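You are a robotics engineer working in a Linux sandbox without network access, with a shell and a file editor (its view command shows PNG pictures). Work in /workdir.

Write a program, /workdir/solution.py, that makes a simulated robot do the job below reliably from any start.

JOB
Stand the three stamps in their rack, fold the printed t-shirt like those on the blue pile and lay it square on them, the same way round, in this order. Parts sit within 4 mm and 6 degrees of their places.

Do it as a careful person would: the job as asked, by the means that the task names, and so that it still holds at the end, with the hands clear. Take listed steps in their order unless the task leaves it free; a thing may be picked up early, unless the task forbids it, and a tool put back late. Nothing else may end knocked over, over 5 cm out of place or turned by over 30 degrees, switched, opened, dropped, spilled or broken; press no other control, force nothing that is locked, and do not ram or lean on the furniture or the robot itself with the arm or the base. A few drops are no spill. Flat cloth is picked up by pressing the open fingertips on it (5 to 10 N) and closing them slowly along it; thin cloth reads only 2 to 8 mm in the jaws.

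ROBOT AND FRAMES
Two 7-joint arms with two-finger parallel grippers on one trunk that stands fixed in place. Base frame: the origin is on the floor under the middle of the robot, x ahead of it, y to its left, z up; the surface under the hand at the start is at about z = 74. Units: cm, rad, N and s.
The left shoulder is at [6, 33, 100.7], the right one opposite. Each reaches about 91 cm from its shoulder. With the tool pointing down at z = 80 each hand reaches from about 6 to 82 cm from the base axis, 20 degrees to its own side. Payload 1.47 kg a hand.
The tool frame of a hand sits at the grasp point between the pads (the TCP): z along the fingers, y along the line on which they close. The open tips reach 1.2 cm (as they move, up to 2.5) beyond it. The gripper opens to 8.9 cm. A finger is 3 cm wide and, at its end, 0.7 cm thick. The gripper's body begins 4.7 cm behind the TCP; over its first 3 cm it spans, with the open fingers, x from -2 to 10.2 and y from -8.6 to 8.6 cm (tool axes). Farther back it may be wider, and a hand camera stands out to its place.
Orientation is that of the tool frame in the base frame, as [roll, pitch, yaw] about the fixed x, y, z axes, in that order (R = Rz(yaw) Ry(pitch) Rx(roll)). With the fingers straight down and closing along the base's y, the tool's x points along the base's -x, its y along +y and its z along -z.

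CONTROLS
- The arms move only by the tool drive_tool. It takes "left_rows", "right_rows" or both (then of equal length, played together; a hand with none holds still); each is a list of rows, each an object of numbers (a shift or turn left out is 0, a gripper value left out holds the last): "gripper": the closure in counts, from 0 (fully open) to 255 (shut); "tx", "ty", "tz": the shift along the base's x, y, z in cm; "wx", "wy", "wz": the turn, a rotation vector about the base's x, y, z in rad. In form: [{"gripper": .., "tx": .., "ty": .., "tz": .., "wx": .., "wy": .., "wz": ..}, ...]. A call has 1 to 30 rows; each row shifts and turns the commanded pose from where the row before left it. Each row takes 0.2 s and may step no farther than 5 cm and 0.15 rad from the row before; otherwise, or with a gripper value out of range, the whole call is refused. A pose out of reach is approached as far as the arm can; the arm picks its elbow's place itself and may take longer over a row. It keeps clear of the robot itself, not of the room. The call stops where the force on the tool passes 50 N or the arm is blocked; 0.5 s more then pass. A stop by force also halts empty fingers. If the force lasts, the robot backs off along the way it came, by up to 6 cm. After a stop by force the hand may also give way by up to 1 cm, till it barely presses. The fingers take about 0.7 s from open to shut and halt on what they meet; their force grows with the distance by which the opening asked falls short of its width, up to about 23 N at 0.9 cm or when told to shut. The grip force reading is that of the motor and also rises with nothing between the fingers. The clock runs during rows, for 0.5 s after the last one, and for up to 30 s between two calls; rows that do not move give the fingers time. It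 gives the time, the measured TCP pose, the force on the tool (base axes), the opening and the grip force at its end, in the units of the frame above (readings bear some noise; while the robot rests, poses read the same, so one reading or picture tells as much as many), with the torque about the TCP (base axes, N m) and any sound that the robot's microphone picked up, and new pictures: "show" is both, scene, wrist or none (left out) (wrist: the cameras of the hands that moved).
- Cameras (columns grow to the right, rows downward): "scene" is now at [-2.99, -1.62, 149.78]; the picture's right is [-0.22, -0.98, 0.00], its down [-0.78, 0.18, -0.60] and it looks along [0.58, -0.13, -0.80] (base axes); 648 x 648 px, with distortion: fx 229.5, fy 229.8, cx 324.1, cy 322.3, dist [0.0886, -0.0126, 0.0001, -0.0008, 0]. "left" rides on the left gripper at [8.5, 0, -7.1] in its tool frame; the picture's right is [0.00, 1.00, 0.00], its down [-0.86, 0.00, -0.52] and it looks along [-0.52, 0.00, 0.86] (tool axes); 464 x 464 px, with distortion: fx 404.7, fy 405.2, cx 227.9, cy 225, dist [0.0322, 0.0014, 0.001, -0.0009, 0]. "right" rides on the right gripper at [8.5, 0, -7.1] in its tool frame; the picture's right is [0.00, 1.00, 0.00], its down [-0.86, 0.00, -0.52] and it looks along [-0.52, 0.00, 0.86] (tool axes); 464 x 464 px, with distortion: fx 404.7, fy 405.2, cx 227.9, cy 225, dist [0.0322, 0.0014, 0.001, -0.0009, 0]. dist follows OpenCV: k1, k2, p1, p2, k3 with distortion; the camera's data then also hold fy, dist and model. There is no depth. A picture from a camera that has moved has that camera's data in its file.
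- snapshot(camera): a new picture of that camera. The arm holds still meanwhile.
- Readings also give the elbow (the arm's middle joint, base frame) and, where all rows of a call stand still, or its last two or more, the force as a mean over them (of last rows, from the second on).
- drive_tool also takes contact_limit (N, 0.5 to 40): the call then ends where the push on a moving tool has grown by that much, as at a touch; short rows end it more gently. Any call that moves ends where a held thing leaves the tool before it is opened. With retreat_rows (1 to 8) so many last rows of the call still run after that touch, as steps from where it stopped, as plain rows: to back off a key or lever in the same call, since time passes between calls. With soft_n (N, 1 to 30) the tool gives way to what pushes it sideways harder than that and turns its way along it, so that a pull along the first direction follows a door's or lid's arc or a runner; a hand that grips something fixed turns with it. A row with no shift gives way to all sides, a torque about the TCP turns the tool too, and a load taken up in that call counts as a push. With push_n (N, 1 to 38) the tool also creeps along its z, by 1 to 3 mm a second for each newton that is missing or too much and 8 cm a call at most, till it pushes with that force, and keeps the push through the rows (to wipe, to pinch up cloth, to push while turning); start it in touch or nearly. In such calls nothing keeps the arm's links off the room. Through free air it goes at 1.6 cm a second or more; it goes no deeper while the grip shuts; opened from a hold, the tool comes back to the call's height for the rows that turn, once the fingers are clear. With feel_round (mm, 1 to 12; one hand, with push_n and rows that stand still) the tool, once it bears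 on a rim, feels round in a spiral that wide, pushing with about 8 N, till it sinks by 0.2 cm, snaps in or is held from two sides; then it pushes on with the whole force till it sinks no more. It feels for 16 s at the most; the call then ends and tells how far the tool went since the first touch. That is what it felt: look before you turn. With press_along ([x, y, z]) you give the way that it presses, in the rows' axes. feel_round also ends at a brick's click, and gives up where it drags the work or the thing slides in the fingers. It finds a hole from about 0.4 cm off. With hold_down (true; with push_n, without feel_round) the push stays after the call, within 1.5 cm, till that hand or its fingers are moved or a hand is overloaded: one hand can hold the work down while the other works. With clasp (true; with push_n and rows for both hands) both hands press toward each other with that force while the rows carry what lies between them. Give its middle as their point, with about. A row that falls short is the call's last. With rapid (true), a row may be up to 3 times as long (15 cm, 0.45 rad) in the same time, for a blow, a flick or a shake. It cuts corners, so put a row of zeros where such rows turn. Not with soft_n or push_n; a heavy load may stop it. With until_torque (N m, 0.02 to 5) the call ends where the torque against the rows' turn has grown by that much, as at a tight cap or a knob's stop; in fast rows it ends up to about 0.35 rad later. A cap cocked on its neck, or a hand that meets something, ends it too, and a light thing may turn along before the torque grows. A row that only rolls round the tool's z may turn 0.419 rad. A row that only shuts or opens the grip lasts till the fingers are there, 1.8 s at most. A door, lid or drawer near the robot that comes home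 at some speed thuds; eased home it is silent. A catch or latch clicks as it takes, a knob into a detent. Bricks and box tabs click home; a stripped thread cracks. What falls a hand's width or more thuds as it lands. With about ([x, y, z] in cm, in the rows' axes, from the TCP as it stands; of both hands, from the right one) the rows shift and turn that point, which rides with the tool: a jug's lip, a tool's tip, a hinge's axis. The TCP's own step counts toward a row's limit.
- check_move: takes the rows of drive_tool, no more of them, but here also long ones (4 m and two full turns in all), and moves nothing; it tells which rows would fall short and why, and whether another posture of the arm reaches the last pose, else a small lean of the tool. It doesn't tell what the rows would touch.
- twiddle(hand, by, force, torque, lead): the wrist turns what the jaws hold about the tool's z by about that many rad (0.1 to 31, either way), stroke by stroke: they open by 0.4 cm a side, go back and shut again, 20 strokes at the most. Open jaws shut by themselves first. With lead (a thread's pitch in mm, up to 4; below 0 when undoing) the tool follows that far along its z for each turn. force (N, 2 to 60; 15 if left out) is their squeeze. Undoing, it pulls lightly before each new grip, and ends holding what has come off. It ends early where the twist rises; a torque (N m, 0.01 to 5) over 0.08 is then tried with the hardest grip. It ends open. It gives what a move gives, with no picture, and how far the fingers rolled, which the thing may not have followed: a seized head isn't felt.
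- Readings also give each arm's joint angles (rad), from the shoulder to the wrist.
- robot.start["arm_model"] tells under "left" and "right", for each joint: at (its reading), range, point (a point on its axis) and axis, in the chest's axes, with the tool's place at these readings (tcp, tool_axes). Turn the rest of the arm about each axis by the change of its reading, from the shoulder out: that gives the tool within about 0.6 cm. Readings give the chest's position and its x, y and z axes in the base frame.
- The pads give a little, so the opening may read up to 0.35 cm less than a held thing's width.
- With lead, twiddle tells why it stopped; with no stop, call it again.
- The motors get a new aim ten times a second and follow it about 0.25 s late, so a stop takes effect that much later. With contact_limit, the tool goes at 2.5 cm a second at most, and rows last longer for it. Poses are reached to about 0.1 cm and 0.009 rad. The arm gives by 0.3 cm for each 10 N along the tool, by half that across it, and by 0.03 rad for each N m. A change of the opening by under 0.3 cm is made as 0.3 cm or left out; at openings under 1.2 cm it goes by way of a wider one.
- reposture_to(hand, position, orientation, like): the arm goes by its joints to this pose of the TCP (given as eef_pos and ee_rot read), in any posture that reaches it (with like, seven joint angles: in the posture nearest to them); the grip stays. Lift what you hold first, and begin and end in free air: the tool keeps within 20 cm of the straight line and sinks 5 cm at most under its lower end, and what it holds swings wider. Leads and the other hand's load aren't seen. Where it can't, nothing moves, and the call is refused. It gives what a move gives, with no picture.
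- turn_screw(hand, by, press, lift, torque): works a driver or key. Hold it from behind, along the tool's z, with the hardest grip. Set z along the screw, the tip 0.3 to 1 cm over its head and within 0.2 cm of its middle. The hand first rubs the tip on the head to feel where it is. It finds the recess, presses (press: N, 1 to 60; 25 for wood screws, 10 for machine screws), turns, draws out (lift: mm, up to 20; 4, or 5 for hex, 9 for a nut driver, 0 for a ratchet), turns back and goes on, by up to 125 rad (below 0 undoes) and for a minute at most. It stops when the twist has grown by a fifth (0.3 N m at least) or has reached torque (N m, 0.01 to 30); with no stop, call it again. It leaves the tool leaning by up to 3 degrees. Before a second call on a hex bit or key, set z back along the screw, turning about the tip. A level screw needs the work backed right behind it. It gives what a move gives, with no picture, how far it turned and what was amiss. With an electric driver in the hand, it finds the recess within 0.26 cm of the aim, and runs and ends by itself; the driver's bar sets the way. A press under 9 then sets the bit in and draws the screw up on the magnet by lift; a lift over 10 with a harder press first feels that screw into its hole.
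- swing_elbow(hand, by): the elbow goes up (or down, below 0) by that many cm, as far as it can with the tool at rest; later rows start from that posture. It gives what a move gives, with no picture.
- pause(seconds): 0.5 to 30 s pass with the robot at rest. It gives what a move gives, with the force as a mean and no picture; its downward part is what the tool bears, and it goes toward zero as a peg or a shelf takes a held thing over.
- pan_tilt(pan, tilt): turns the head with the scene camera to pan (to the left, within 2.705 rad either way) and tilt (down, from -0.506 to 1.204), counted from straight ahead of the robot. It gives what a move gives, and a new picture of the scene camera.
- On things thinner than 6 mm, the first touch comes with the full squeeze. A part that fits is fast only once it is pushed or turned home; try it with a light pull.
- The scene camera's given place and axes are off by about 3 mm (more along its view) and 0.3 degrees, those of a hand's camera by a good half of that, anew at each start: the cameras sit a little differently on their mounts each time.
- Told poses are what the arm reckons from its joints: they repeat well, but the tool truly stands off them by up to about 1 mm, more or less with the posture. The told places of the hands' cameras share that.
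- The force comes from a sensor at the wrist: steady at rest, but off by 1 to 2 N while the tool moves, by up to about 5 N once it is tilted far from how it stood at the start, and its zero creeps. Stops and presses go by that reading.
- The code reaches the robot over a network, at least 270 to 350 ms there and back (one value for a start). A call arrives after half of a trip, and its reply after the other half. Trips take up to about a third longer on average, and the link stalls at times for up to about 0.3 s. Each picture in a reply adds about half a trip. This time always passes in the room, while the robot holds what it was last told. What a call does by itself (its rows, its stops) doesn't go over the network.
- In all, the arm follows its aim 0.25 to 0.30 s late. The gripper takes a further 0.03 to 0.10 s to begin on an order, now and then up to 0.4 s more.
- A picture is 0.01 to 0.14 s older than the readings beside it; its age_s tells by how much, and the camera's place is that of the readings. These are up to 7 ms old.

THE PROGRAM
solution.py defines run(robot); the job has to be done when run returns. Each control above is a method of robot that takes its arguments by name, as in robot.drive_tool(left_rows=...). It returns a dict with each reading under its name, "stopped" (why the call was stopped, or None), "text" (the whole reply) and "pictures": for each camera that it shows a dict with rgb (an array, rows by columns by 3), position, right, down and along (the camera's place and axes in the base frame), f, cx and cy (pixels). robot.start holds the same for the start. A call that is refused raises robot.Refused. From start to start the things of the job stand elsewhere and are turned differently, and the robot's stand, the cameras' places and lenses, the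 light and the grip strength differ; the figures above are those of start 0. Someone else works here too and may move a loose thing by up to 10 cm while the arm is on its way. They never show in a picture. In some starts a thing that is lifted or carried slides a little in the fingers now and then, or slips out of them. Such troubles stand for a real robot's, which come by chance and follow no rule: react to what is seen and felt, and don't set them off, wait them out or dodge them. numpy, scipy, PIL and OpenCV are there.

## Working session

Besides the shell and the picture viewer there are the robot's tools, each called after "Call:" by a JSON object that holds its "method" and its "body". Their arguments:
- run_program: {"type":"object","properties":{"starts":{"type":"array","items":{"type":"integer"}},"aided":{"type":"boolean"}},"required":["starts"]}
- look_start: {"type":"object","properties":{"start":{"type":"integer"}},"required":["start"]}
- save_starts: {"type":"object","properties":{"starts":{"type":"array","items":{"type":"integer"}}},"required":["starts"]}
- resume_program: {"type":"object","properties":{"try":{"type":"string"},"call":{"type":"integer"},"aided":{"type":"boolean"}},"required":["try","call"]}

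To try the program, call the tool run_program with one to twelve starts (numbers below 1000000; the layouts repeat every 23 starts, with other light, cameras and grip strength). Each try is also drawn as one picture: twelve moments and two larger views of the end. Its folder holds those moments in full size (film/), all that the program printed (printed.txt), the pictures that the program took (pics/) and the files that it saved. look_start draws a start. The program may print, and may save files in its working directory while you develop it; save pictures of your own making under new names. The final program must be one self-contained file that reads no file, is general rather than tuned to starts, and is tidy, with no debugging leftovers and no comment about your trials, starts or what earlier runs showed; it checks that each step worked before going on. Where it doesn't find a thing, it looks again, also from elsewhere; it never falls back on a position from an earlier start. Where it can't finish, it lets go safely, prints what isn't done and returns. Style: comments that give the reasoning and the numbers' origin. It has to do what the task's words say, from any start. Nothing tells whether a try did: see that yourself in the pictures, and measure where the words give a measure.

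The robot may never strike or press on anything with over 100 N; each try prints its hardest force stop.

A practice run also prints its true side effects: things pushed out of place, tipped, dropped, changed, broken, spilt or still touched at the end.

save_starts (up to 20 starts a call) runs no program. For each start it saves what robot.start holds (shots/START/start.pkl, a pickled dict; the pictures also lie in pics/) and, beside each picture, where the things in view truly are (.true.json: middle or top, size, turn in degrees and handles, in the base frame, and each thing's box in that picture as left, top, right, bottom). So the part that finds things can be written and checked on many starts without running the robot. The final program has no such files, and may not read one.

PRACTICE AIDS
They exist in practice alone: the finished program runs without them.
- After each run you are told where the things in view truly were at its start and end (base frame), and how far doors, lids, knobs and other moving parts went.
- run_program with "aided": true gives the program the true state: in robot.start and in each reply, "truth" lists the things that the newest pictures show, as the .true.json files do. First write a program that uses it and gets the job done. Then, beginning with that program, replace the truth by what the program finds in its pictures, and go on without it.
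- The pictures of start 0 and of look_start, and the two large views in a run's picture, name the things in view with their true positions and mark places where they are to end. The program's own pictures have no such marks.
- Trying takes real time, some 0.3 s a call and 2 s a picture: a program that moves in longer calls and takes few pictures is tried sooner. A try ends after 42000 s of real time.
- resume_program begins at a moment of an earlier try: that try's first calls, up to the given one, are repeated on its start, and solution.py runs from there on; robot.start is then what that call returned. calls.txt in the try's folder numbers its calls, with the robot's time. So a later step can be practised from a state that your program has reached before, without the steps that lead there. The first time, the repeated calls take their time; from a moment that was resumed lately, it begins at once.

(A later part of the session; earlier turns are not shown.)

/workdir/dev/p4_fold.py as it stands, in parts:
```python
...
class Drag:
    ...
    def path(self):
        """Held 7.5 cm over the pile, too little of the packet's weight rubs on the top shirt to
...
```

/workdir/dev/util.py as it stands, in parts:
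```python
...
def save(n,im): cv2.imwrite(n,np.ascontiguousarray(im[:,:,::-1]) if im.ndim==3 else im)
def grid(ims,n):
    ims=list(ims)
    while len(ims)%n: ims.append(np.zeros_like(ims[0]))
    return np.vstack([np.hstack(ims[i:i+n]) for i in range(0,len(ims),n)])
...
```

View /workdir/dev/final057.png

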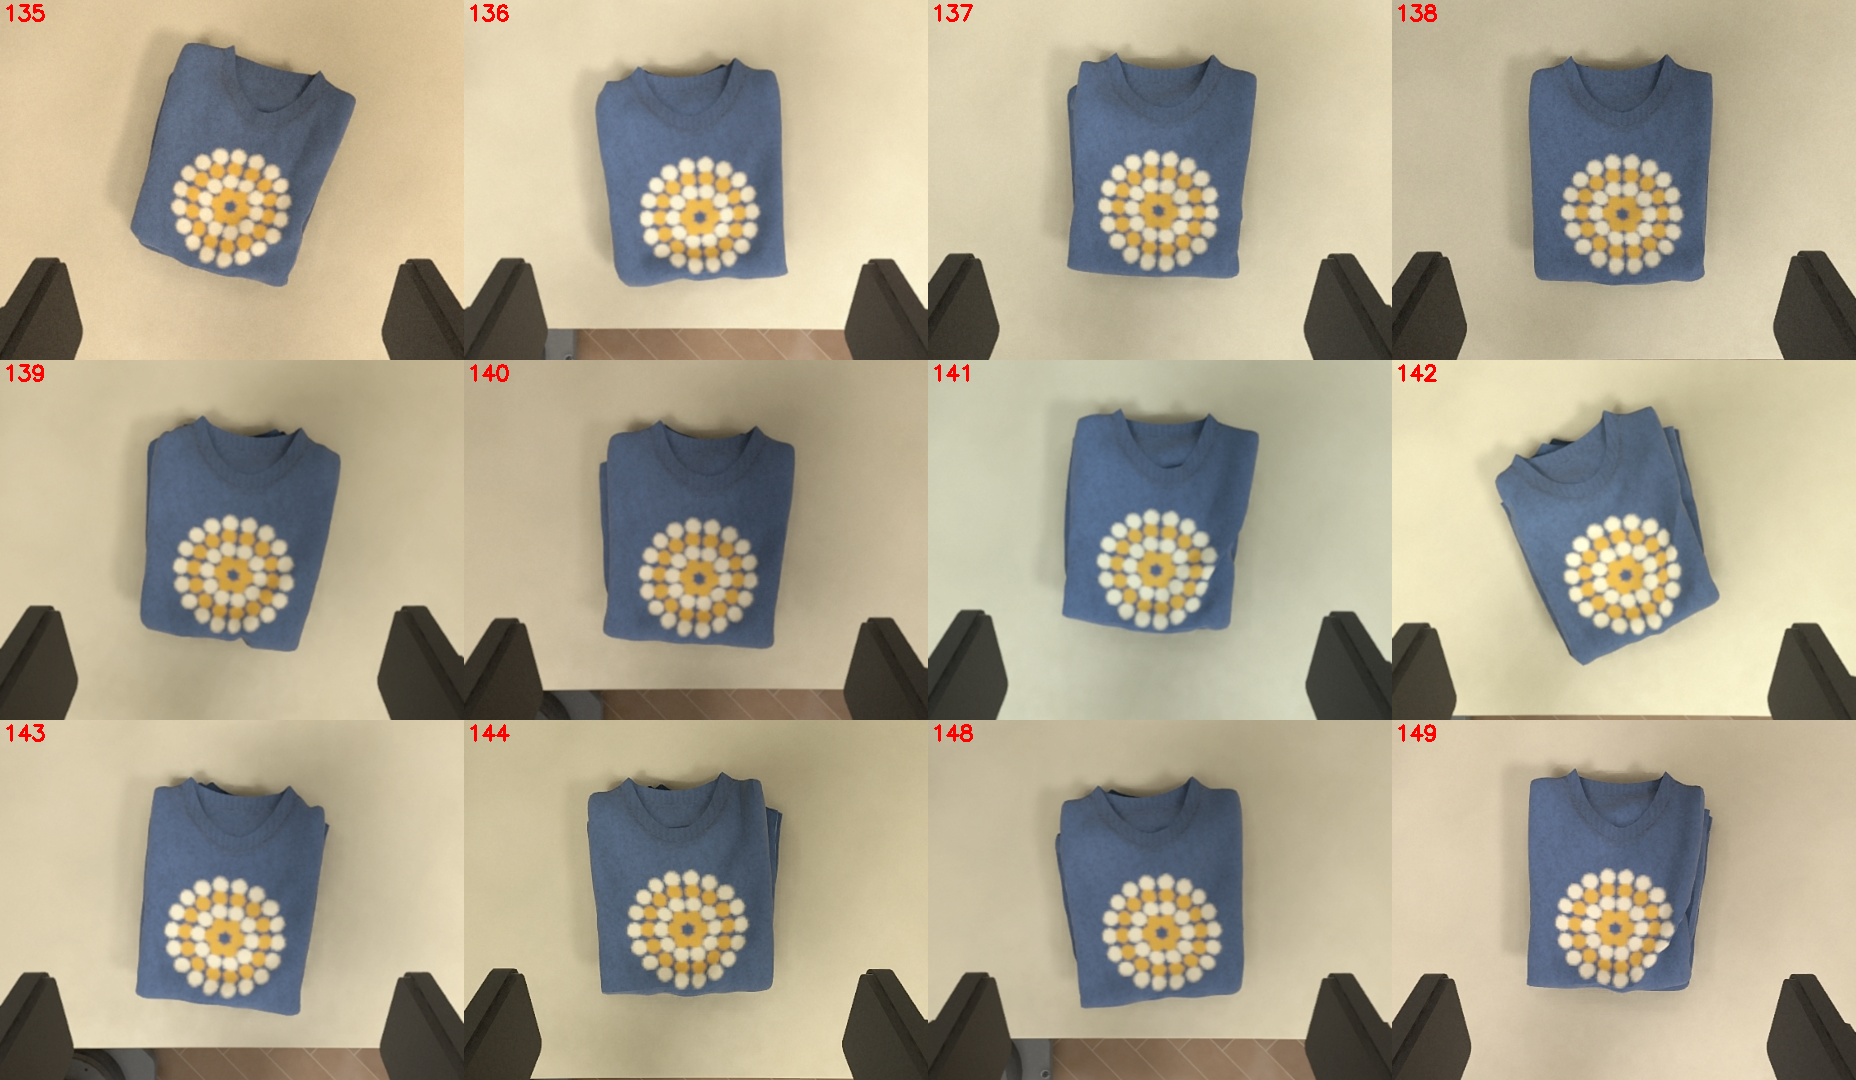

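```bash
cd /workdir; cmp solution.py dev/solution_v057.py && echo same; cat dev/p4_fold.py
```

```text
same


# ----------------------------------------------------------------- finding room to fold

PIVOT = -5.0  # the middle of the shirt's weight, along its x
SIDE_LINE = FOLDED[1] - 0.8  # the side folds, which spread a little as they are handled
HALF_LINE = COLLAR - 2 * FOLDED[0]  # the last fold
TUCK_DRAW = 3.8  # how far tucking the hem draws the whole shirt that way
PINCH = 4.5  # an opening that gathers a ridge as high as the pads
REACH = 69.5  # the level distance from a shoulder at which upright fingers reach the table


class Room(namedtuple("Room", "table rack pile")):
    """Plans where the shirt should lie for a fold. Its `needs` methods tell by how much a
    place falls short; their `at` takes a complex point from the shirt's axes to the base frame."""

    def side_fold_needs(self, at):
        """The left hand takes the hem and the right one the shoulder, with 18 cm between the
        left hand and the right arm. The first fold moves the second one's line by 2 cm."""
        left, right = (flat(SHOULDER[hand]) for hand in HANDS)
        lacks = [self.table.front + 2 - at(HEM + 1 - 12.5j).real]
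        for line in (-12j, 7j):
            hem, shoulder = at(HEM + 3 + line), at(COLLAR - 5.5 + line)
            aside = ((hem - right) / (shoulder - right)).imag * abs(shoulder - right)
            lacks += [abs(hem - left) - REACH, abs(shoulder - right) - REACH + 1, 18 - aside]
        return np.maximum(lacks, 0).sum(axis=0)

    def half_fold_needs(self, at, draw=0.0, overhang=1.0):
        """The hands stand side by side with their cameras outward, which their wrists allow
        up to 62 degrees off the arms' lines. They carry the fold 24.5 cm towards the table's
        edge, and a packet that hangs 7 cm over that slides off."""
        along, line = at(1) - at(0), HALF_LINE - draw
        end = line - 24.5
        lacks = [np.abs(np.angle(along, deg=True)) - 65]
        for hand, side in zip(HANDS, (1, -1)):
            lacks.append(self.table.front - overhang - at(end + FOLDED[1] * 1j * side).real)
            for x in (end, line):
                outward = at(x + 6.5j * side) - flat(SHOULDER[hand])
                lacks += [abs(outward) - REACH + 0.5,
                          0.2 * (side * np.angle(along / outward, deg=True) - 62)]
        return np.maximum(lacks, 0).sum(axis=0)

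    @staticmethod
    def lack(place, needs):
        return needs(lambda point: flat(place) + point * heading(place.yaw))

    def gap_to_others(self, points):
        """The lower shirt of the pile sticks out a little."""
        return np.minimum(gap_to_box(points, self.rack, *RACK[:2]),
                          gap_to_box(points, self.pile, *FOLDED) - 0.5)

    def best_place(self, shirt, spots, needs):
        """The place that meets the needs after the shortest slide on which the cloth touches
        nothing, and the hands that press on its `spots` stay in reach and on the table."""
        start = shirt.place
        moves = np.array(list(product(range(-14, 18), range(-10, 22), range(-60, 61, 5))), float)
        pivot = flat(start) + PIVOT * heading(start.yaw)

        def at(points, share=1.0):
            turned = np.multiply.outer(points - PIVOT, heading(start.yaw + share * moves[:, 2]))
            return pivot + share * flat(moves) + turned

        # The shirt may end a centimetre off, so the needs must be met with that to spare.
        lack = np.mean([needs(lambda point: at(point) + error) for error in (1, 1j, -1, -1j)], 0)
        cost = 15 * lack + 0.6 * np.abs(flat(moves)) + 0.25 * np.abs(moves[:, 2])
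        best = np.argsort(cost)[:4000]
        moves, cost = moves[best], cost[best]
        sparse = np.unique(np.round(flat(shirt.rim) / 2.5), return_index=True)[1]
        corners = cv2.convexHull(shirt.rim[:, :2].astype(np.float32))[:, 0]
        outline = np.r_[flat(shirt.rim[sparse]), flat(corners)]
        worst = 0
        for share in np.linspace(0.2, 1, 7):
            cloth = at(outline, share)
            faults = [2 - self.gap_to_others(cloth).min(axis=0),
                      self.table.front - 6 - cloth.real.min(axis=0)]
            for hand, spot in spots.items():
                # By leaning, a hand can bring its wrist 12 cm nearer to the hem.
                tips, wrists = at(flat(spot), share), at(flat(spot) - np.array([0, 12]), share)
                faults += [abs(wrists - flat(SHOULDER[hand])).min(axis=0) - REACH,
                           self.table.front + 5 - tips.real, 9 - self.gap_to_others(tips)]
            worst = np.maximum(worst, faults)
        best = np.argmin(cost + 30 * worst.sum(axis=0))
        note('move', moves[best], worst[:, best])  #DEV
        origin = at(0)[best]
        return Place(origin.real, origin.imag, start.z, start.yaw + moves[best, 2])


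# ----------------------------------------------------------------------------- folding

def corner_at(point, rot, opening, step=2.2):
    """Like `tips_at`, but for the height of the tips' lower corners, 1.2 cm from their middle."""
    return raised(tips_at(point, rot, opening), 1.2 * abs(rot[2, 0]), step)


def ridge_pose(point, yaw, side, lean=0.0, sideways=0.0, opening=0.0, step=2.2):
    """The pose for a ridge across `yaw`: the fingers shut along it, with the camera on their
    left (`side` 1) or right (-1). `lean` swings the tips towards `yaw`, `sideways` towards
    the camera."""
    tilt = spin(spin([0, 0, yaw]) @ [0, -lean, 0])
    return corner_at(point, tilt @ tool(yaw - 90 * side, -sideways), opening, step)


def press_pose(hand, point, yaw, opening, most=50):
    """A hand pressing on `point`, its wrist leaning towards `yaw` as little as its reach needs."""
    return first_in_reach(hand, [corner_at(point, tool(yaw, -lean), opening)
                                 for lean in range(0, most + 1, 2)], spare=0.5)


class Drag:
    """The right hand's way from the packet's fold to the pile's.

    The packet follows the hand like a trailer. For a sheet that is pulled at one end, the
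    point that does not skid lies about three quarters of the way back. This axle is led
    along a smooth curve, so that the packet arrives in line with the pile.
    """

    INSET = 1.3  # of the pinch from the fold, which puts one open finger just ahead of that
    TRAIL = 1.5 * FOLDED[0] - INSET  # from the pinch to the axle

    def __init__(self, packet, length, pile):
        pinches = [place.to_base((self.INSET - length / 2, 0, 0)) for place in (pile, packet)]
        # Coming from the left, the packet's right side rubs on the pile first and turns it a
        # little farther than the curve does, so that ends 2 degrees short.
        backs = heading([pile.yaw + 2, packet.yaw])
        axles = flat(pinches) + self.TRAIL * backs
        self.distance = abs(axles[1] - axles[0])
        self.curve = CubicHermiteSpline([0, self.distance], axles, backs)
        self.floor = packet.z - PILE_TOP
        # One sideways lean has to serve all the way, as changing it would twist the fold.
        for self.sideways in range(0, 55, 3):
            if max(stretch("right", way) for way in [self.grip()] + self.path()) <= MAX_STRETCH:
                break
        note('lean', 'sideways', self.sideways)  #DEV

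    def pose(self, to_go, slack, height, lean, opening=0.0, step=1.5, leeway=24):
        """`slack` is how much nearer to the axle the hand is than with the packet lying flat.
        Reach may change the lean, but from 60 degrees on the hand's body gets near the table."""
        back = np.angle(self.curve(max(to_go, 0), 1), deg=True)
        tips = self.curve(max(to_go, 0)) - (self.TRAIL - slack) * heading(back)
        return first_in_reach("right", [
            ridge_pose((tips.real, tips.imag, PILE_TOP + height), back, -1, lean + more,
                       self.sideways, opening, step)
            for more in sorted(range(-leeway, leeway + 1, 3), key=abs) if lean + more < 60])

    def grip(self):
        """One finger on the packet, the other a little lower just ahead of its fold."""
        return self.pose(self.distance, 0, self.floor, lean=8, opening=5.5, leeway=0)

    def path(self):
        """Held 7.5 cm over the pile, too little of the packet's weight rubs on the top shirt to
        take it along. Hanging from there uses up 3.7 cm of the packet's length, which the hand
        gives back as it comes down. The fingers lean in line with the hanging cloth, as a kink
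        at their tips would spread into creases."""
        lift = [self.pose(self.distance, 0, self.floor + 1.5, lean=8, step=1),
                self.pose(self.distance - 1.5, 1, (self.floor + 7.5) / 2, lean=16)]
        pull = [self.pose(to_go, 3.7, 7.5, lean=50)
                for to_go in np.linspace(self.distance - 5.5, 0, 12)]
        lower = [self.pose(0, 2.1, 4.6, lean=42, step=1), self.pose(0, 1.1, 1.8, lean=35, step=1)]
        return lift + pull + lower

    def release(self):
        """Open just enough for the fold, and draw the fingers off it forward."""
        return [self.pose(0, 1.1, 1.8, lean=35, opening=1.8),
                self.pose(0, 1.1, 1.8, lean=35, opening=3.5),
                self.pose(0, 0, 2.8, lean=35, opening=3.5, step=0.7),
                self.pose(0, -1, 7, lean=35, opening=3.5)]


class ShirtJob:
    """Folds the t-shirt and lays it on the pile.

    It lies print up and has to end so, with its sides and its lower half underneath. So each
    fold is pinched up by both hands and lifted until the part beyond it hangs free. Carried
    outward and down again, the shirt then settles on that part.
    """

    def __init__(self, arms, table, rack):
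        self.arms, self.table, self.rack = arms, table, rack
        self.shirt = self.pile = self.clutter = None

    def run(self):
        """Each round takes the step that the shirt's measured shape calls for, so a step that
        came to nothing is done again."""
        in_sight = False
        for _ in range(11):  # five steps, and as many to spare
            try:
                if not in_sight:
                    self.find_both()
                    in_sight = True
                low, high = self.shirt.box
                if low[1] < -16 or high[1] > 16:  # halfway between a fold and a sleeve's end
                    self.fold_side(-1 if low[1] < -16 else 1)
                elif low[0] < HEM + 4:
                    self.tuck_hem()
                elif not self.shirt.is_packet:
                    self.fold_in_half()
                else:
                    self.lay_on_pile()
                    break
            except Mishap as mishap:
                print(f"Looking again, as {mishap}.")
                self.arms.set_fingers(HANDS, 4.0)
                self.arms.rise(HANDS, 16)
                in_sight = False
        else:
            raise Trouble("the t-shirt could not be folded")
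        self.smooth_out()
        self.square_up()
        self.check_result()

    # Looking

    def overviews(self):
        """Pictures to search in: first the head's, then the right hand's from several places."""
        for hand in HANDS:
            self.arms.park(hand)
        picture = self.arms.picture("scene")
        self.clutter = find_clutter(picture)
        yield picture
        for left in (25, 50, 75):
            point = np.array([self.table.front + 28, self.table.right + left, TABLE])
            yield self.arms.look_down("right", point, 56, -90)

    def find_both(self):
        found = []
        for picture in self.overviews():
            for shirt in find_shirts(Plan(picture, (62, -30, CLOTH), 75, 2)):
                if all(abs(flat(shirt.place) - flat(other.place)) > 15 for other in found):
                    found.append(shirt)
            if len(found) >= 2:
                break
        else:
            raise Mishap("the t-shirt or the pile was not found")
        if self.shirt is None:
            found.sort(key=lambda shirt: shirt.area)
        else:
            found.sort(key=lambda shirt: abs(flat(shirt.centre) - flat(self.pile)))
            found[-1].point_collar(self.shirt.place.yaw)
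        self.measure_pile(found[0].place)
        self.shirt = self.measure(found[-1].place, found[-1].is_packet)

    def measure_pile(self, place):
        self.pile = self.measure(place._replace(z=PILE_TOP), folded=True).centre
        note('pile', self.pile)  #DEV

    def look_at(self, place, folded):
        """A plan of the shirt at about `place`, from as near as all of it stays in view."""
        self.arms.park("left")
        self.arms.open_wide("right")
        ahead, distance, yaw = (2, 42, 180) if folded else (-1.5, 56, -90)
        aim = place.to_base((ahead, 0, 0))
        return Plan(self.arms.look_down("right", aim, distance, yaw), aim, 42, 6)

    def measure(self, place, folded=False):
        """A shirt that lies well off the expected place is cut off in the picture, so it is
        looked at again."""
        for _ in range(3):
            shirts = find_shirts(self.look_at(place, folded))
            if not shirts:
                break
            shirt = min(shirts, key=lambda shirt: abs(flat(shirt.place) - flat(place)))
            error, place = abs(flat(shirt.place) - flat(place)), shirt.point_collar(place.yaw).place
            note('shirt', shirt.place, shirt.area, shirt.box, error, [shirt.span(1, x) for x in ((-25, -15, -6, 4, 12) if shirt.box[0][0] < -26 else (-2, 4, 10))])  #DEV
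            show_truth(self.arms)  #DEV
            if error < 6:
                return shirt
        raise Mishap("a shirt is not where it should be")

    def check_unmoved(self):
        """Someone may have moved shirt or pile since they were measured. The arms hide some of
        the blue from the head, but only such a move brings blue to where there was none."""
        plan = Plan(self.arms.picture("scene"), (62, -30, CLOTH), 70, 2)
        known = plan.silhouette(self.pile, [box_corners(*FOLDED, TABLE - PILE_TOP, 0)])
        known |= plan.silhouette(self.shirt.place, [self.shirt.rim])
        strange = plan.cloth() & plan.grown(known, 12) & ~plan.grown(known, 1.5)
        note('strange', strange.sum() / plan.scale ** 2)  #DEV
        if strange.sum() > 35 * plan.scale ** 2:  # as from a shirt's edge moved by 2.5 cm
            raise Mishap("something was moved")

    # Handling cloth

    def come_down_on(self, ways):
        """Bring the tips to just over the cloth. The left hand comes in from its own side, to
        keep clear of the right one."""
        arms = self.arms
        for hand, aside in (("right", 0), ("left", 7)):
            if hand in ways:
                above = ways[hand]._replace(pos=ways[hand].pos + (0, aside, 12))
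                arms.travel(hand, drawn_in(hand, above))
        arms.follow({hand: [raised(way, 3.5), raised(way, 0.25 + 1.2 * abs(way.rot[2, 0]), 1.2)]
                     for hand, way in ways.items()}, show="scene")

    def holds_cloth(self, hands):
        """Empty jaws read 0, two layers of cloth 3 mm."""
< truncated lines 297-332 >
...se(HANDS, 16)

    def make_room(self, needs, spots, opening):
        """Slide the shirt, pressed at `spots`, until it lies as the next folds need it."""
        room = Room(self.table, self.rack, self.pile)
        needs = partial(needs, room)
        pressed = {hand: (*spot, 0) for hand, spot in zip(HANDS, spots)}
        for _ in range(3):
            start = self.shirt.place
            if room.lack(start, needs) < 0.6:
                return
            goal = room.best_place(self.shirt, pressed, needs)
            note('goal', goal, room.lack(start, needs), room.lack(goal, needs))  #DEV
            if room.lack(goal, needs) > room.lack(start, needs) - 0.5:
                return
            pivots = np.linspace(start.at(PIVOT, 0, start.z), goal.at(PIVOT, 0, goal.z), 7)
            places = [Place(*pivot).at(-PIVOT, 0, start.z) for pivot in pivots]
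            self.slide({hand: [press_pose(hand, place.to_base(spot), place.yaw + 180, opening)
                               for place in places] for hand, spot in pressed.items()})
            self.shirt = self.measure(goal)

    # The folds

    def fold_side(self, side):
        """Fold the right (-1) or the left side (1) under, with its sleeve."""
        first = side < 0
        if first:
            self.make_room(Room.side_fold_needs, ((-19, 12), (3, -12)), opening=6)
        place = self.shirt.place
        line = side * SIDE_LINE
        hem, shoulder = self.shirt.span(0, line)
        ends = {"left": hem + 2.8, "right": shoulder - 2.8}  # the whole fingertips on the cloth
        # Side and sleeve are 16.5 cm wide, which sets the height, and they go up nearly over
        # the other fold's line, where the shirt stays on the table. The first fold is lifted
        # 3 cm higher and laid as much farther out, which draws its sleeve straight. The second
        # one would open the first that way.
        inward, top, end = (-15, 19, 3) if first else (-15, 16, 0.5)

        def tips(hand, out, up):
            return place.at(ends[hand], line + side * out, CLOTH + up).pos

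        def leaned(hand):
            """The hand leans along the fold, as little as its reach needs."""
            for lean in sorted(range(-24, 25, 6), key=abs):
                rot = tool(place.yaw + 180, lean)
                if all(stretch(hand, tips_at(tips(hand, *corner), rot)) < MAX_STRETCH
                       for corner in ((0, 0), (inward, top), (end + 1.5, 0))):
                    return rot
            raise Mishap("a side fold is out of reach")

        rots = {hand: leaned(hand) for hand in HANDS}

        def ways(out, up, step=2.4, opening=0.0):
            return {hand: tips_at(tips(hand, out, up), rots[hand], opening, step) for hand in HANDS}

        lift = [ways(-0.5, 2, 1), ways(-3, 7), ways(-8, top - 3), ways(inward + 1, top),
                ways(inward, top)]
        lay = [ways(inward + 2, top - 1), ways(end - 10, 10), ways(end - 6.5, 4.3),
               ways(end - 3, 2.3, 1.5), ways(end, 1.2, 1.2)]
        release = [ways(end, 1.2, 1, 2.2), ways(end + 1.5, 2, 1, 2.2), ways(end + 1.5, 5, 2.4, 2.2)]
        self.make_fold(ways(0, 0, opening=PINCH), lift + lay, release)
        self.shirt = self.measure(place.at(0, side * (end + 1), TABLE + 1.0))

    def fold_across(self, line, corners):
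        """Pinch the strip up at `line` along its x, with a hand 2.2 cm in from each side where
        it holds the side's flap too, and carry it through corners (x, height, lean)."""
        edges = self.shirt.span(1, line, 2)
        ridge = self.shirt.place.at(line, np.mean(edges), TABLE + 0.7)
        half = np.ptp(edges) / 2 - 2.2

        def ways(x, up, lean, step=2.2, opening=0.0, apart=0.0):
            # Both hands lean alike, and more than asked where their reach needs it.
            for more in range(0, 45, 3):
                both = {hand: ridge_pose(ridge.to_base((x, side * (half + apart), up)), ridge.yaw,
                                         side, lean + more, 0, opening, step)
                        for hand, side in zip(HANDS, (1, -1))}
                if all(stretch(hand, way) < MAX_STRETCH for hand, way in both.items()):
                    return both
            raise Mishap("a fold across is out of reach")

        end, low, lean = corners[-1]
        path = [ways(0, 2, 0, 1), *(ways(*corner) for corner in corners[:-1]),
                ways(end, low, lean, 1.2)]
        release = [ways(end, low + 0.3, lean, 1, 2.8), ways(end - 1.5, 2.8, lean, 1, 2.8),
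                   ways(end - 3, 6.5, lean, 2.2, 2.8), ways(end - 3, 15, 0, 4.5, 2.8, apart=6)]
        self.make_fold(ways(0, 0, 0, opening=PINCH), path, release)

    def tuck_hem(self):
        """The lower half is too long to hang free without the sleeves rising and falling open.
        So its last 9 cm are turned under first, with the hands leaning to swing them back."""
        print('STRIP')  #DEV
        self.make_room(partial(Room.half_fold_needs, draw=TUCK_DRAW), ((-24, 4), (3, 0)), 8)
        self.fold_across(self.shirt.box[0][0] + 9,
                         [(3.2, 6, 20), (8, 10, 40), (4, 7.5, 40), (0.5, 3.5, 40), (-2, 1.7, 40)])
        self.shirt = self.measure(self.shirt.place.at(-TUCK_DRAW, 0, TABLE + 1.0))
        stereo(self.arms, self.shirt.centre, 44)  #DEV

    def fold_in_half(self):
        """The fold goes in an arch over the tucked hem, and so unrolls the rest after it. The
        arch is as high as the 13 cm of cloth between the two, which keeps that taut."""
        print('HALF')  #DEV
        self.make_room(partial(Room.half_fold_needs, overhang=4), ((-17, 4), (3, 0)), 8)
        low, high = self.shirt.box
        line = high[0] - COLLAR + HALF_LINE
        tuck = low[0] - line
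        end = tuck - 11.5
        self.fold_across(line, [(-2, 7.4, 0), (tuck / 2, 11.7, 0), (tuck + 3, 13.5, 0),
                                (end + 7, 10.5, 10), (end + 3, 4.5, 20), (end, 1.7, 20)])
        self.shirt = self.measure(self.shirt.place.at(end + 1, 0, TABLE + 2.0), folded=True)
        stereo(self.arms, self.shirt.centre)  #DEV

    # Onto the pile

    def lay_on_pile(self):
        """Only the right hand reaches the pile, and hanging from one hand the packet would
        crumple. So it is slid round behind the pile and dragged up from there, fold first:
        that is the one edge at which a pinch holds both of its halves."""
        print('PACKET')  #DEV
        self.measure_pile(self.pile.at(PRINT_OFFSET, 0, PILE_TOP))
        goal = self.behind_pile()
        for _ in range(3):
            packet = self.shirt.centre
            if abs(flat(packet) - flat(goal)) < 3.5 and abs(wrap(packet.yaw - goal.yaw)) < 15:
                break
            self.slide_packet(goal)
        note('beside', self.pile.to_own(self.shirt.centre.pos), self.shirt.place.yaw - self.pile.yaw)  #DEV
        self.drag_onto_pile()

    def behind_pile(self):
        """The packet's place before the drag: pointing at the pile's collar, its fold 4.5 cm
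        clear for a finger, and as little round to the left as reach and clutter allow."""
        collar = FOLDED[0] - 1.5
        for turn in range(20, 90, 5):
            way = heading(turn)
            clear = ((complex(*FOLDED) - collar) / way).real + 4.5
            middle = collar + (clear + FOLDED[0]) * way
            place = self.pile.at(middle.real, middle.imag, TABLE + 1.4, turn)
            # Leaning by over 36 degrees, only the corners of the tips would meet the cloth.
            pinch = ridge_pose(place.to_base((Drag.INSET - FOLDED[0], 0, -0.7)), place.yaw, -1,
                               lean=8, sideways=36)
            press = self.press_on(place, place, most=36)
            if (max(stretch("right", pinch) + 1, stretch("right", press)) < MAX_STRETCH
                    and gap_to_box(self.clutter, place, *FOLDED).min(initial=np.inf) > 3):
                note('turn', turn)  #DEV
                return place
        raise Mishap("there is no room behind the pile")

    @staticmethod
    def press_on(place, goal, most=50):
        """The pose that slides the packet at `place` towards `goal`. The hand presses 2 to 5 cm
        off its middle, on the side that will be nearest at the goal, and leans from there."""
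        inward = goal.to_own(SHOULDER["right"]) * (1, 1, 0)
        spot = inward * np.clip(1 - 76 / np.linalg.norm(inward), 0.03, 0.06)
        return press_pose("right", place.to_base(spot), place.yaw + bearing(inward),
                          FULL_OPENING, most)

    def slide_packet(self, goal):
        """By way of a stop 27 cm to the pile's left, where the packet can turn clear of it."""
        start = self.shirt.centre
        start = start._replace(z=goal.z, yaw=goal.yaw + wrap(start.yaw - goal.yaw))
        back, left, _ = self.pile.to_own(goal.pos)
        left = max(left, min(27, self.pile.to_own(start.pos)[1]))
        stop = self.pile.at(back, left, goal.z, goal.yaw - self.pile.yaw)
        route = np.r_[np.linspace(start, stop, 7), np.linspace(stop, goal, 5)[1:]]
        path = [self.press_on(Place(*place), goal) for place in route]
        note('lean', 'slide', np.degrees(np.arccos(-path[-1].rot[2, 2] * .99999)))  #DEV
        self.slide({"right": path})
        self.shirt = self.measure(goal.at(PRINT_OFFSET, 0, TABLE + 2.0), folded=True)

    def drag_onto_pile(self):
        arms, packet = self.arms, self.shirt.centre._replace(z=TABLE + 1.2)
        for attempt in range(3):
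            drag = Drag(packet, self.shirt.size[0], self.pile)
            self.come_down_on({"right": drag.grip()})
            if attempt == 0:
                self.check_unmoved()
            if V.get('slip') and attempt == 0:  #DEV
                self.pinch(["right"]); w = drag.path()[:V['slip']]; arms.move("right", *w, *[w[-1]._replace(opening=2.5)] * 5, *[w[-1]._replace(opening=0)] * 4); drag.path = lambda: w[-1:]; self.pinch = lambda h: self.__dict__.pop('pinch')  #DEV
            if (self.pinch(["right"]) and arms.move("right", *drag.path())
                    and self.holds_cloth(["right"])):
                arms.move("right", *drag.release())
                return
            packet = self.find_slipped()
        raise Trouble("the folded t-shirt keeps slipping from the fingers")

    def find_slipped(self):
        """A packet that has slipped lies behind the hand and in line with it. It may overlap the
        pile, blue on blue, so only its print tells just where."""
        self.arms.set_fingers(["right"], 3.5)
        pose = self.arms.pose("right")
        tips = Place(*(pose.pos + tip_length(0) * pose.rot[:, 2]), bearing(-pose.rot[:, 1]))
        on_pile = gap_to_box(flat(tips), self.pile, *FOLDED) < 0
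        guess = tips.at(5, 0, (PILE_TOP if on_pile else TABLE) + 2.0)
        plan = self.look_at(guess, folded=True)
        near = np.linalg.norm(plan.points - guess.pos, axis=-1) < PRINT_RADIUS + 3
        middle = find_print(plan, hull_of(plan.cloth()) & near)
        if middle is None:
            raise Mishap("the folded t-shirt slipped from the fingers")
        note('slipped', guess, middle); show_truth(self.arms)  #DEV
        return Place(*middle, guess.yaw).at(-PRINT_OFFSET, 0, guess.z - 0.8)

    def smooth_out(self):
        """Pulling at one point raises a ridge on each side of it, which the fingers press down
        and ease outward. The right one, whose side rubbed on the pile, may be so high that it
        would topple into a pleat. It then narrows the print, whose dots span 12.5 cm when flat,
        and is first drawn out by its corner. It runs about 22 degrees off the shirt's length."""
        self.measure_on_pile()
        ridge = self.shirt.place._replace(z=PILE_TOP + 3, yaw=self.pile.yaw - 22)
        if np.ptp(ridge.to_own(self.shirt.dots)[:, 1]) < 12.15:
            opening = PRINT_RADIUS + 0.2  # from the print's middle to just beyond the ridge
            self.spread(ridge.at(0.5, -opening / 2, ridge.z), opening, right_only=True)
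        for x in (-7, -1):
            self.spread(self.pile.at(x, 0, ridge.z), 7.5)

    def spread(self, place, opening, right_only=False):
        """Press the fingers on the shirt and open them fully along the place's y. For
        `right_only` the hand goes along, so that the left finger holds the shirt still."""
        arms = self.arms
        self.come_down_on({"right": press_pose("right", place.pos, place.yaw + 180, opening)})
        pos, rot, *_ = arms.pose("right")
        tips = Place(*(pos + tip_length(opening) * rot[:, 2]), place.yaw)
        # The press takes ten rows to build up, and the fingers move by 3 mm at the least.
        widths = np.clip(opening + 0.35 * np.arange(-10, 9), opening, FULL_OPENING)
        path = [tips_at(tips.to_base((0, right_only * (opening - width) / 2, 0)), rot, width)
                for width in widths]
        arms.move("right", *path, push_n=5.5, press_along=[0, 0, -1])
        arms.rise(["right"], 16)

    def measure_on_pile(self):
        """From above, shirt and pile make one outline, which shows whatever overhangs."""
        self.shirt = self.measure(self.pile.at(PRINT_OFFSET, 0, PILE_TOP + 1.5), folded=True)
        stereo(self.arms, self.shirt.centre)  #DEV

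    @property
    def outline(self):
        """The shirt's outline in the pile's axes."""
        return self.pile.to_own(self.shirt.place.to_base(self.shirt.rim))[:, :2]

    def square_up(self):
        """Where a shoulder overhangs by nearly as much as it may, a light press swings the shirt
        back about its fold. Only the upper half follows, so more than about a centimetre would
        bare the lower one."""
        self.measure_on_pile()
        shoulders = self.outline[self.outline[:, 0] > 3, 1]
        off_middle = (shoulders.min() + shoulders.max()) / 2
        note('shoulders', shoulders.min(), shoulders.max())  #DEV
        if np.abs(shoulders).max() > FOLDED[1] + 2 and abs(off_middle) > 0.6:
            hinges = [self.pile.at(-9, 0, PILE_TOP + 1.8, -np.sign(off_middle) * turn)
                      for turn in range(9)]
            self.slide({"right": [press_pose("right", hinge.to_base((13, 0, 0)), hinge.yaw + 180, 6)
                                  for hinge in hinges]}, press=2)
            self.measure_on_pile()

    def check_result(self):
        """The print shows where the shirt's top lies, and that it is the right way round."""
        overhang = (np.abs(self.outline) - FOLDED).max()
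        oversize = (np.ptp(self.outline, axis=0) - 2 * np.array(FOLDED)).max()
        offset = abs(flat(self.pile.to_own(self.shirt.place.pos)) - PRINT_OFFSET)
        report = (f"its edges up to {overhang:.1f} cm and its size {oversize:.1f} cm beyond "
                  f"the pile's, and its print {offset:.1f} cm off theirs")
        if max(overhang, oversize, offset) > 2.5:
            raise Trouble(f"the t-shirt ended with {report}")
        print(f"The t-shirt lies on the pile, with {report}.")
```

```bash
cd /workdir; cat dev/p5_run.py; cat dev/build.sh; cat dev/side.py; cat dev/sheet3.py; ls runs | tail -15
```

```text
# ----------------------------------------------------------------------------- the job

def survey_table(arms):
    """Turn the head so that it has the whole table in view, and find the table's edges."""
    for hand in HANDS:
        arms.park(hand)
    for pan, tilt in ((-0.15, 0.93), (-0.35, 1.05), (0.05, 0.8)):
        arms.reading = arms.robot.pan_tilt(pan=pan, tilt=tilt)
        table = find_table(arms.picture("scene"))
        if table is not None:
            return table
    raise Trouble("the table was not found")


def run(robot):
    arms = Arms(robot)
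    to_do = ["standing the stamps in their rack", "laying the folded t-shirt neatly on the pile"]
    try:
        table = survey_table(arms)
        stamps = StampJob(arms, table)
        stamps.run()
        print("The three stamps stand in their rack.")
        print('SHIRT')  #DEV
        del to_do[0]
        ShirtJob(arms, table, stamps.rack).run()
    except (Trouble, robot.Refused) as trouble:
        print(f"Not done: {' and '.join(to_do)}, because {trouble}.")
    finally:
        try:
            arms.withdraw()
        except (Trouble, robot.Refused) as trouble:
            print(f"The hands are not parked, because {trouble}.")
cd /workdir/dev
if [ "$1" = final ]; then cat p1_base.py p2_stamps.py p3_see.py p4_fold.py p5_run.py | grep -v "#DEV" > ../solution.py
else cat p1_base.py p2_stamps.py p3_see.py p4_fold.py p5_run.py harness.py e8.py > ../solution.py; fi
from util import *
import sys,glob
from PIL import Image
ims=[]
for R in sorted(glob.glob(f'/workdir/runs/{sys.argv[1]}_start*'),key=lambda r:int(r.split('start')[1])):
    f=sorted(glob.glob(R+'/pics/*_right.png'))[int(sys.argv[2])]; im=np.array(Image.open(f).convert('RGB')); im=(255*(im/255)**.75).astype(np.uint8)[40:400].copy()
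    cv2.putText(im,R.split('start')[1],(3,20),0,.7,(255,0,0),2); ims.append(im)
save('a.png',grid(ims,4))
from util import *
import sys,glob,os
from PIL import Image
ims=[]
for R in sys.argv[2:]:
  for f in sorted(glob.glob(R+f'/pics/*_{sys.argv[1]}.png'))[1:]:
        im=np.array(Image.open(f).convert('RGB').resize((180,180))); im=(255*(im/255)**.7).astype(np.uint8).copy()
        cv2.putText(im,R[-3:]+' '+os.path.basename(f)[:3],(3,14),0,.5,(255,0,0),1); ims.append(im)
  while len(ims)%9: ims.append(ims[0]*0)
save('a.png',grid(ims,9))
056_start3
056_start5
056_start7
057_start135
057_start136
057_start137
057_start138
057_start139
057_start140
057_start141
057_start142
057_start143
057_start144
057_start148
057_start149
```

```bash
cd /workdir/dev; sed -n 295,335p p4_fold.py; cat harness.py e8.py; cat > seq.py <<'EOF'
from util import *
import sys,glob,os
from PIL import Image
ims=[]
n=int(sys.argv[1])
for R in sys.argv[2:]:
    fs=sorted(glob.glob(R+'/pics/*_right.png'))[-n:]
    for f in fs:
        im=np.array(Image.open(f).convert('RGB')); im=(255*(im/255)**.75).astype(np.uint8)[40:400].copy()
        cv2.putText(im,R.split('start')[1]+' '+os.path.basename(f)[:3],(3,20),0,.7,(255,0,0),2); ims.append(im)
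save('a.png',grid(ims,n))
EOF
python seq.py 3 ../runs/057_start149 ../runs/057_start141 ../runs/057_start139 ../runs/057_start144; cat ../runs/057_start149/printed.txt
```

```text
        return min(self.arms.opening(hand) for hand in hands) > 0.15

    def pinch(self, hands):
        """Press the open tips on the cloth and shut them slowly along it."""
        arms = self.arms
        opening = max(arms.opening(hand) for hand in hands)
        widths = [opening, opening, *np.linspace(opening, 1.3, int(opening / 0.7)), 0, 0]
        arms.follow({hand: [arms.pose(hand)._replace(opening=width) for width in widths]
                     for hand in hands}, push_n=7, press_along=[0, 0, -1])
        return self.holds_cloth(hands)

    def make_fold(self, grip, path, release):
        """Each corner of the paths gives both hands' waypoints."""
        def follow(corners):
            return self.arms.follow({hand: [corner[hand] for corner in corners] for hand in HANDS})

        self.come_down_on(grip)
        self.check_unmoved()
        if not self.pinch(HANDS):
            raise Mishap("a pinch caught no cloth")
        if not (follow(path) and self.holds_cloth(HANDS)):
            # Laid back where it was, the cloth falls open rather than in a heap.
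            follow(path[:1])
            raise Mishap("the cloth slipped from the fingers")
        follow(release)
        self.arms.rise(HANDS, 16)

    def slide(self, paths, press=4):
        """The pads grip cloth better than the table does, so a light press takes it along."""
        self.come_down_on({hand: path[0] for hand, path in paths.items()})
        self.check_unmoved()
        # The first rows stand still while the press builds up.
        self.arms.follow({hand: [raised(way, self.arms.pose(hand).pos[2] - path[0].pos[2], 1.9)
                                 for way in [path[0]] * 4 + path] for hand, path in paths.items()},
                         push_n=press, press_along=[0, 0, -1])
        self.arms.rise(HANDS, 16)

    def make_room(self, needs, spots, opening):
        """Slide the shirt, pressed at `spots`, until it lies as the next folds need it."""
        room = Room(self.table, self.rack, self.pile)
        needs = partial(needs, room)


import time as _time
_T0=_time.time()
import os as _os, builtins as _b
def print(*a):
    if _os.path.exists('harness.py'): return _b.print(*a)
    with open('log.txt','a') as f: _b.print(*a,file=f)
def _fmt(a):
    if isinstance(a,str): return a
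    try: return str(np.round(np.array(a,float),2).tolist())
    except Exception: return str(a)
def note(*a): print('   #',*map(_fmt,a))
class Spy:
    def __init__(s,r): s._r=r; s.start=r.start; s.Refused=r.Refused; s.n=0; s.truth=r.start.get('truth'); s.log=[]
    def __getattr__(s,name):
        f=getattr(s._r,name)
        def g(**k):
            try: L=f(**k)
            except s.Refused as e:
                print('REFUSED',name,e,{a:_fmt(b) for a,b in k.items() if 'rows' not in a}); raise
            s.n+=1
            if L.get('truth'): s.truth=L['truth']
            hs=[h for h in HANDS if h+'_rows' in k or k.get('hand')==h]
            extra=[l for l in L['text'].split('\n') if l.split(':')[0] not in s.start and 'joints allow' not in l and not l.startswith('pictures') and 'mean force' not in l and l!='taken']
            if 't' in L and 'left_eef_pos' in L:
                print(f"@{s.n} [{L['t']:.0f}|{_time.time()-_T0:.0f}] {name[:5]}",*[f"{h[0]}:{L[h+'_eef_pos']} F{L[h+'_wrist_force']} w{L[h+'_gripper_width']} e{np.round(L[h+'_elbow']).astype(int).tolist()} j{np.round(L[h+'_joint angles'],1).tolist()}" for h in hs],*list(L.get('pictures',{})),'|'.join(extra)[:230])
                s.state={a:b for a,b in L.items() if a not in('pictures','text','truth')}
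            else: print(f"@{s.n} {name}",*list(L.get('pictures',{})),'|'.join(extra)[:230])
            for c,p in L.get('pictures',{}).items():
                s.log.append((s.n,c,np.round(p['position'],2).tolist(),getattr(s,'state',None),L.get('truth')))
                import pickle; pickle.dump(s.log,open('log.pkl','wb'))
            return L
        return g
def show_truth(arms):
    for t in arms.robot.truth or []:
        if t['name'].startswith('printed'): print('   T',t['centre'],t['top_z'],t['own_corners'],t['neck'],t['lies_open'],{k:v for k,v in t.items() if k not in('name','box','corners','centre','top_z','own_corners','neck','lies_open')})
def side_views(arms,place,yaws=(90,180,270)):
    for y in yaws:
        try:
            rot=tool(place.yaw+y,12 if y!=180 else -8); aim=place.to_base((4,0,1)); view=rot@[-.52,0,.86]
            arms.travel('right',Waypoint(aim-34*view-rot@CAMERA_ON_TOOL,rot)); arms.picture('right')
        except Trouble as e: print(e)
def stereo(arms,place,d=35):
    try:
        arms.look_down('right',place.pos-(3,0,0),d,180); w=arms.pose('right'); print('STEREO',_fmt(place))
        for o in ((0,5,0),(0,-5,0),(-5,0,0)):
            v=w._replace(pos=w.pos+o); arms.move('right',v,v,v,show='wrist')
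    except Trouble as e: print(e)
from scipy.spatial import cKDTree
DROPS=[]
def dev_drop(job,lifted,path):
    # development only: open the fingers in mid carry, to practise the recovery
    if sys._getframe(2).f_code.co_name!='insert' or not DROPS: return False
    d=DROPS.pop(0)
    if d is None: return False
    k,tilt,off=d
    ways=([lifted]+path)[:k+1]; w=ways[-1]; w=w._replace(pos=w.pos+off,rot=w.rot@spin(tilt))
    job.arms.move('left',*ways,w,w,w._replace(opening=8),w._replace(opening=8),w._replace(opening=8),ways[-1]._replace(opening=0)); print('DROPPED'); return True
import sys

V={}
_run=run
def set_variant(s):
    V['lines']=[(-8.4,8.9),(-8.55,8.9),(-8.65,8.65)][int(round(s['left_eef_pos'][0]*100))%3]; print('VARIANT',V)
def run(robot):
    set_variant(robot.start)
    try: _run(Spy(robot))
    except Exception:
        import traceback; print(traceback.format_exc())
The three stamps stand in their rack.
The t-shirt lies on the pile, with its edges up to 0.6 cm and its size -0.0 cm beyond the pile's, and its print 0.5 cm off theirs.
```

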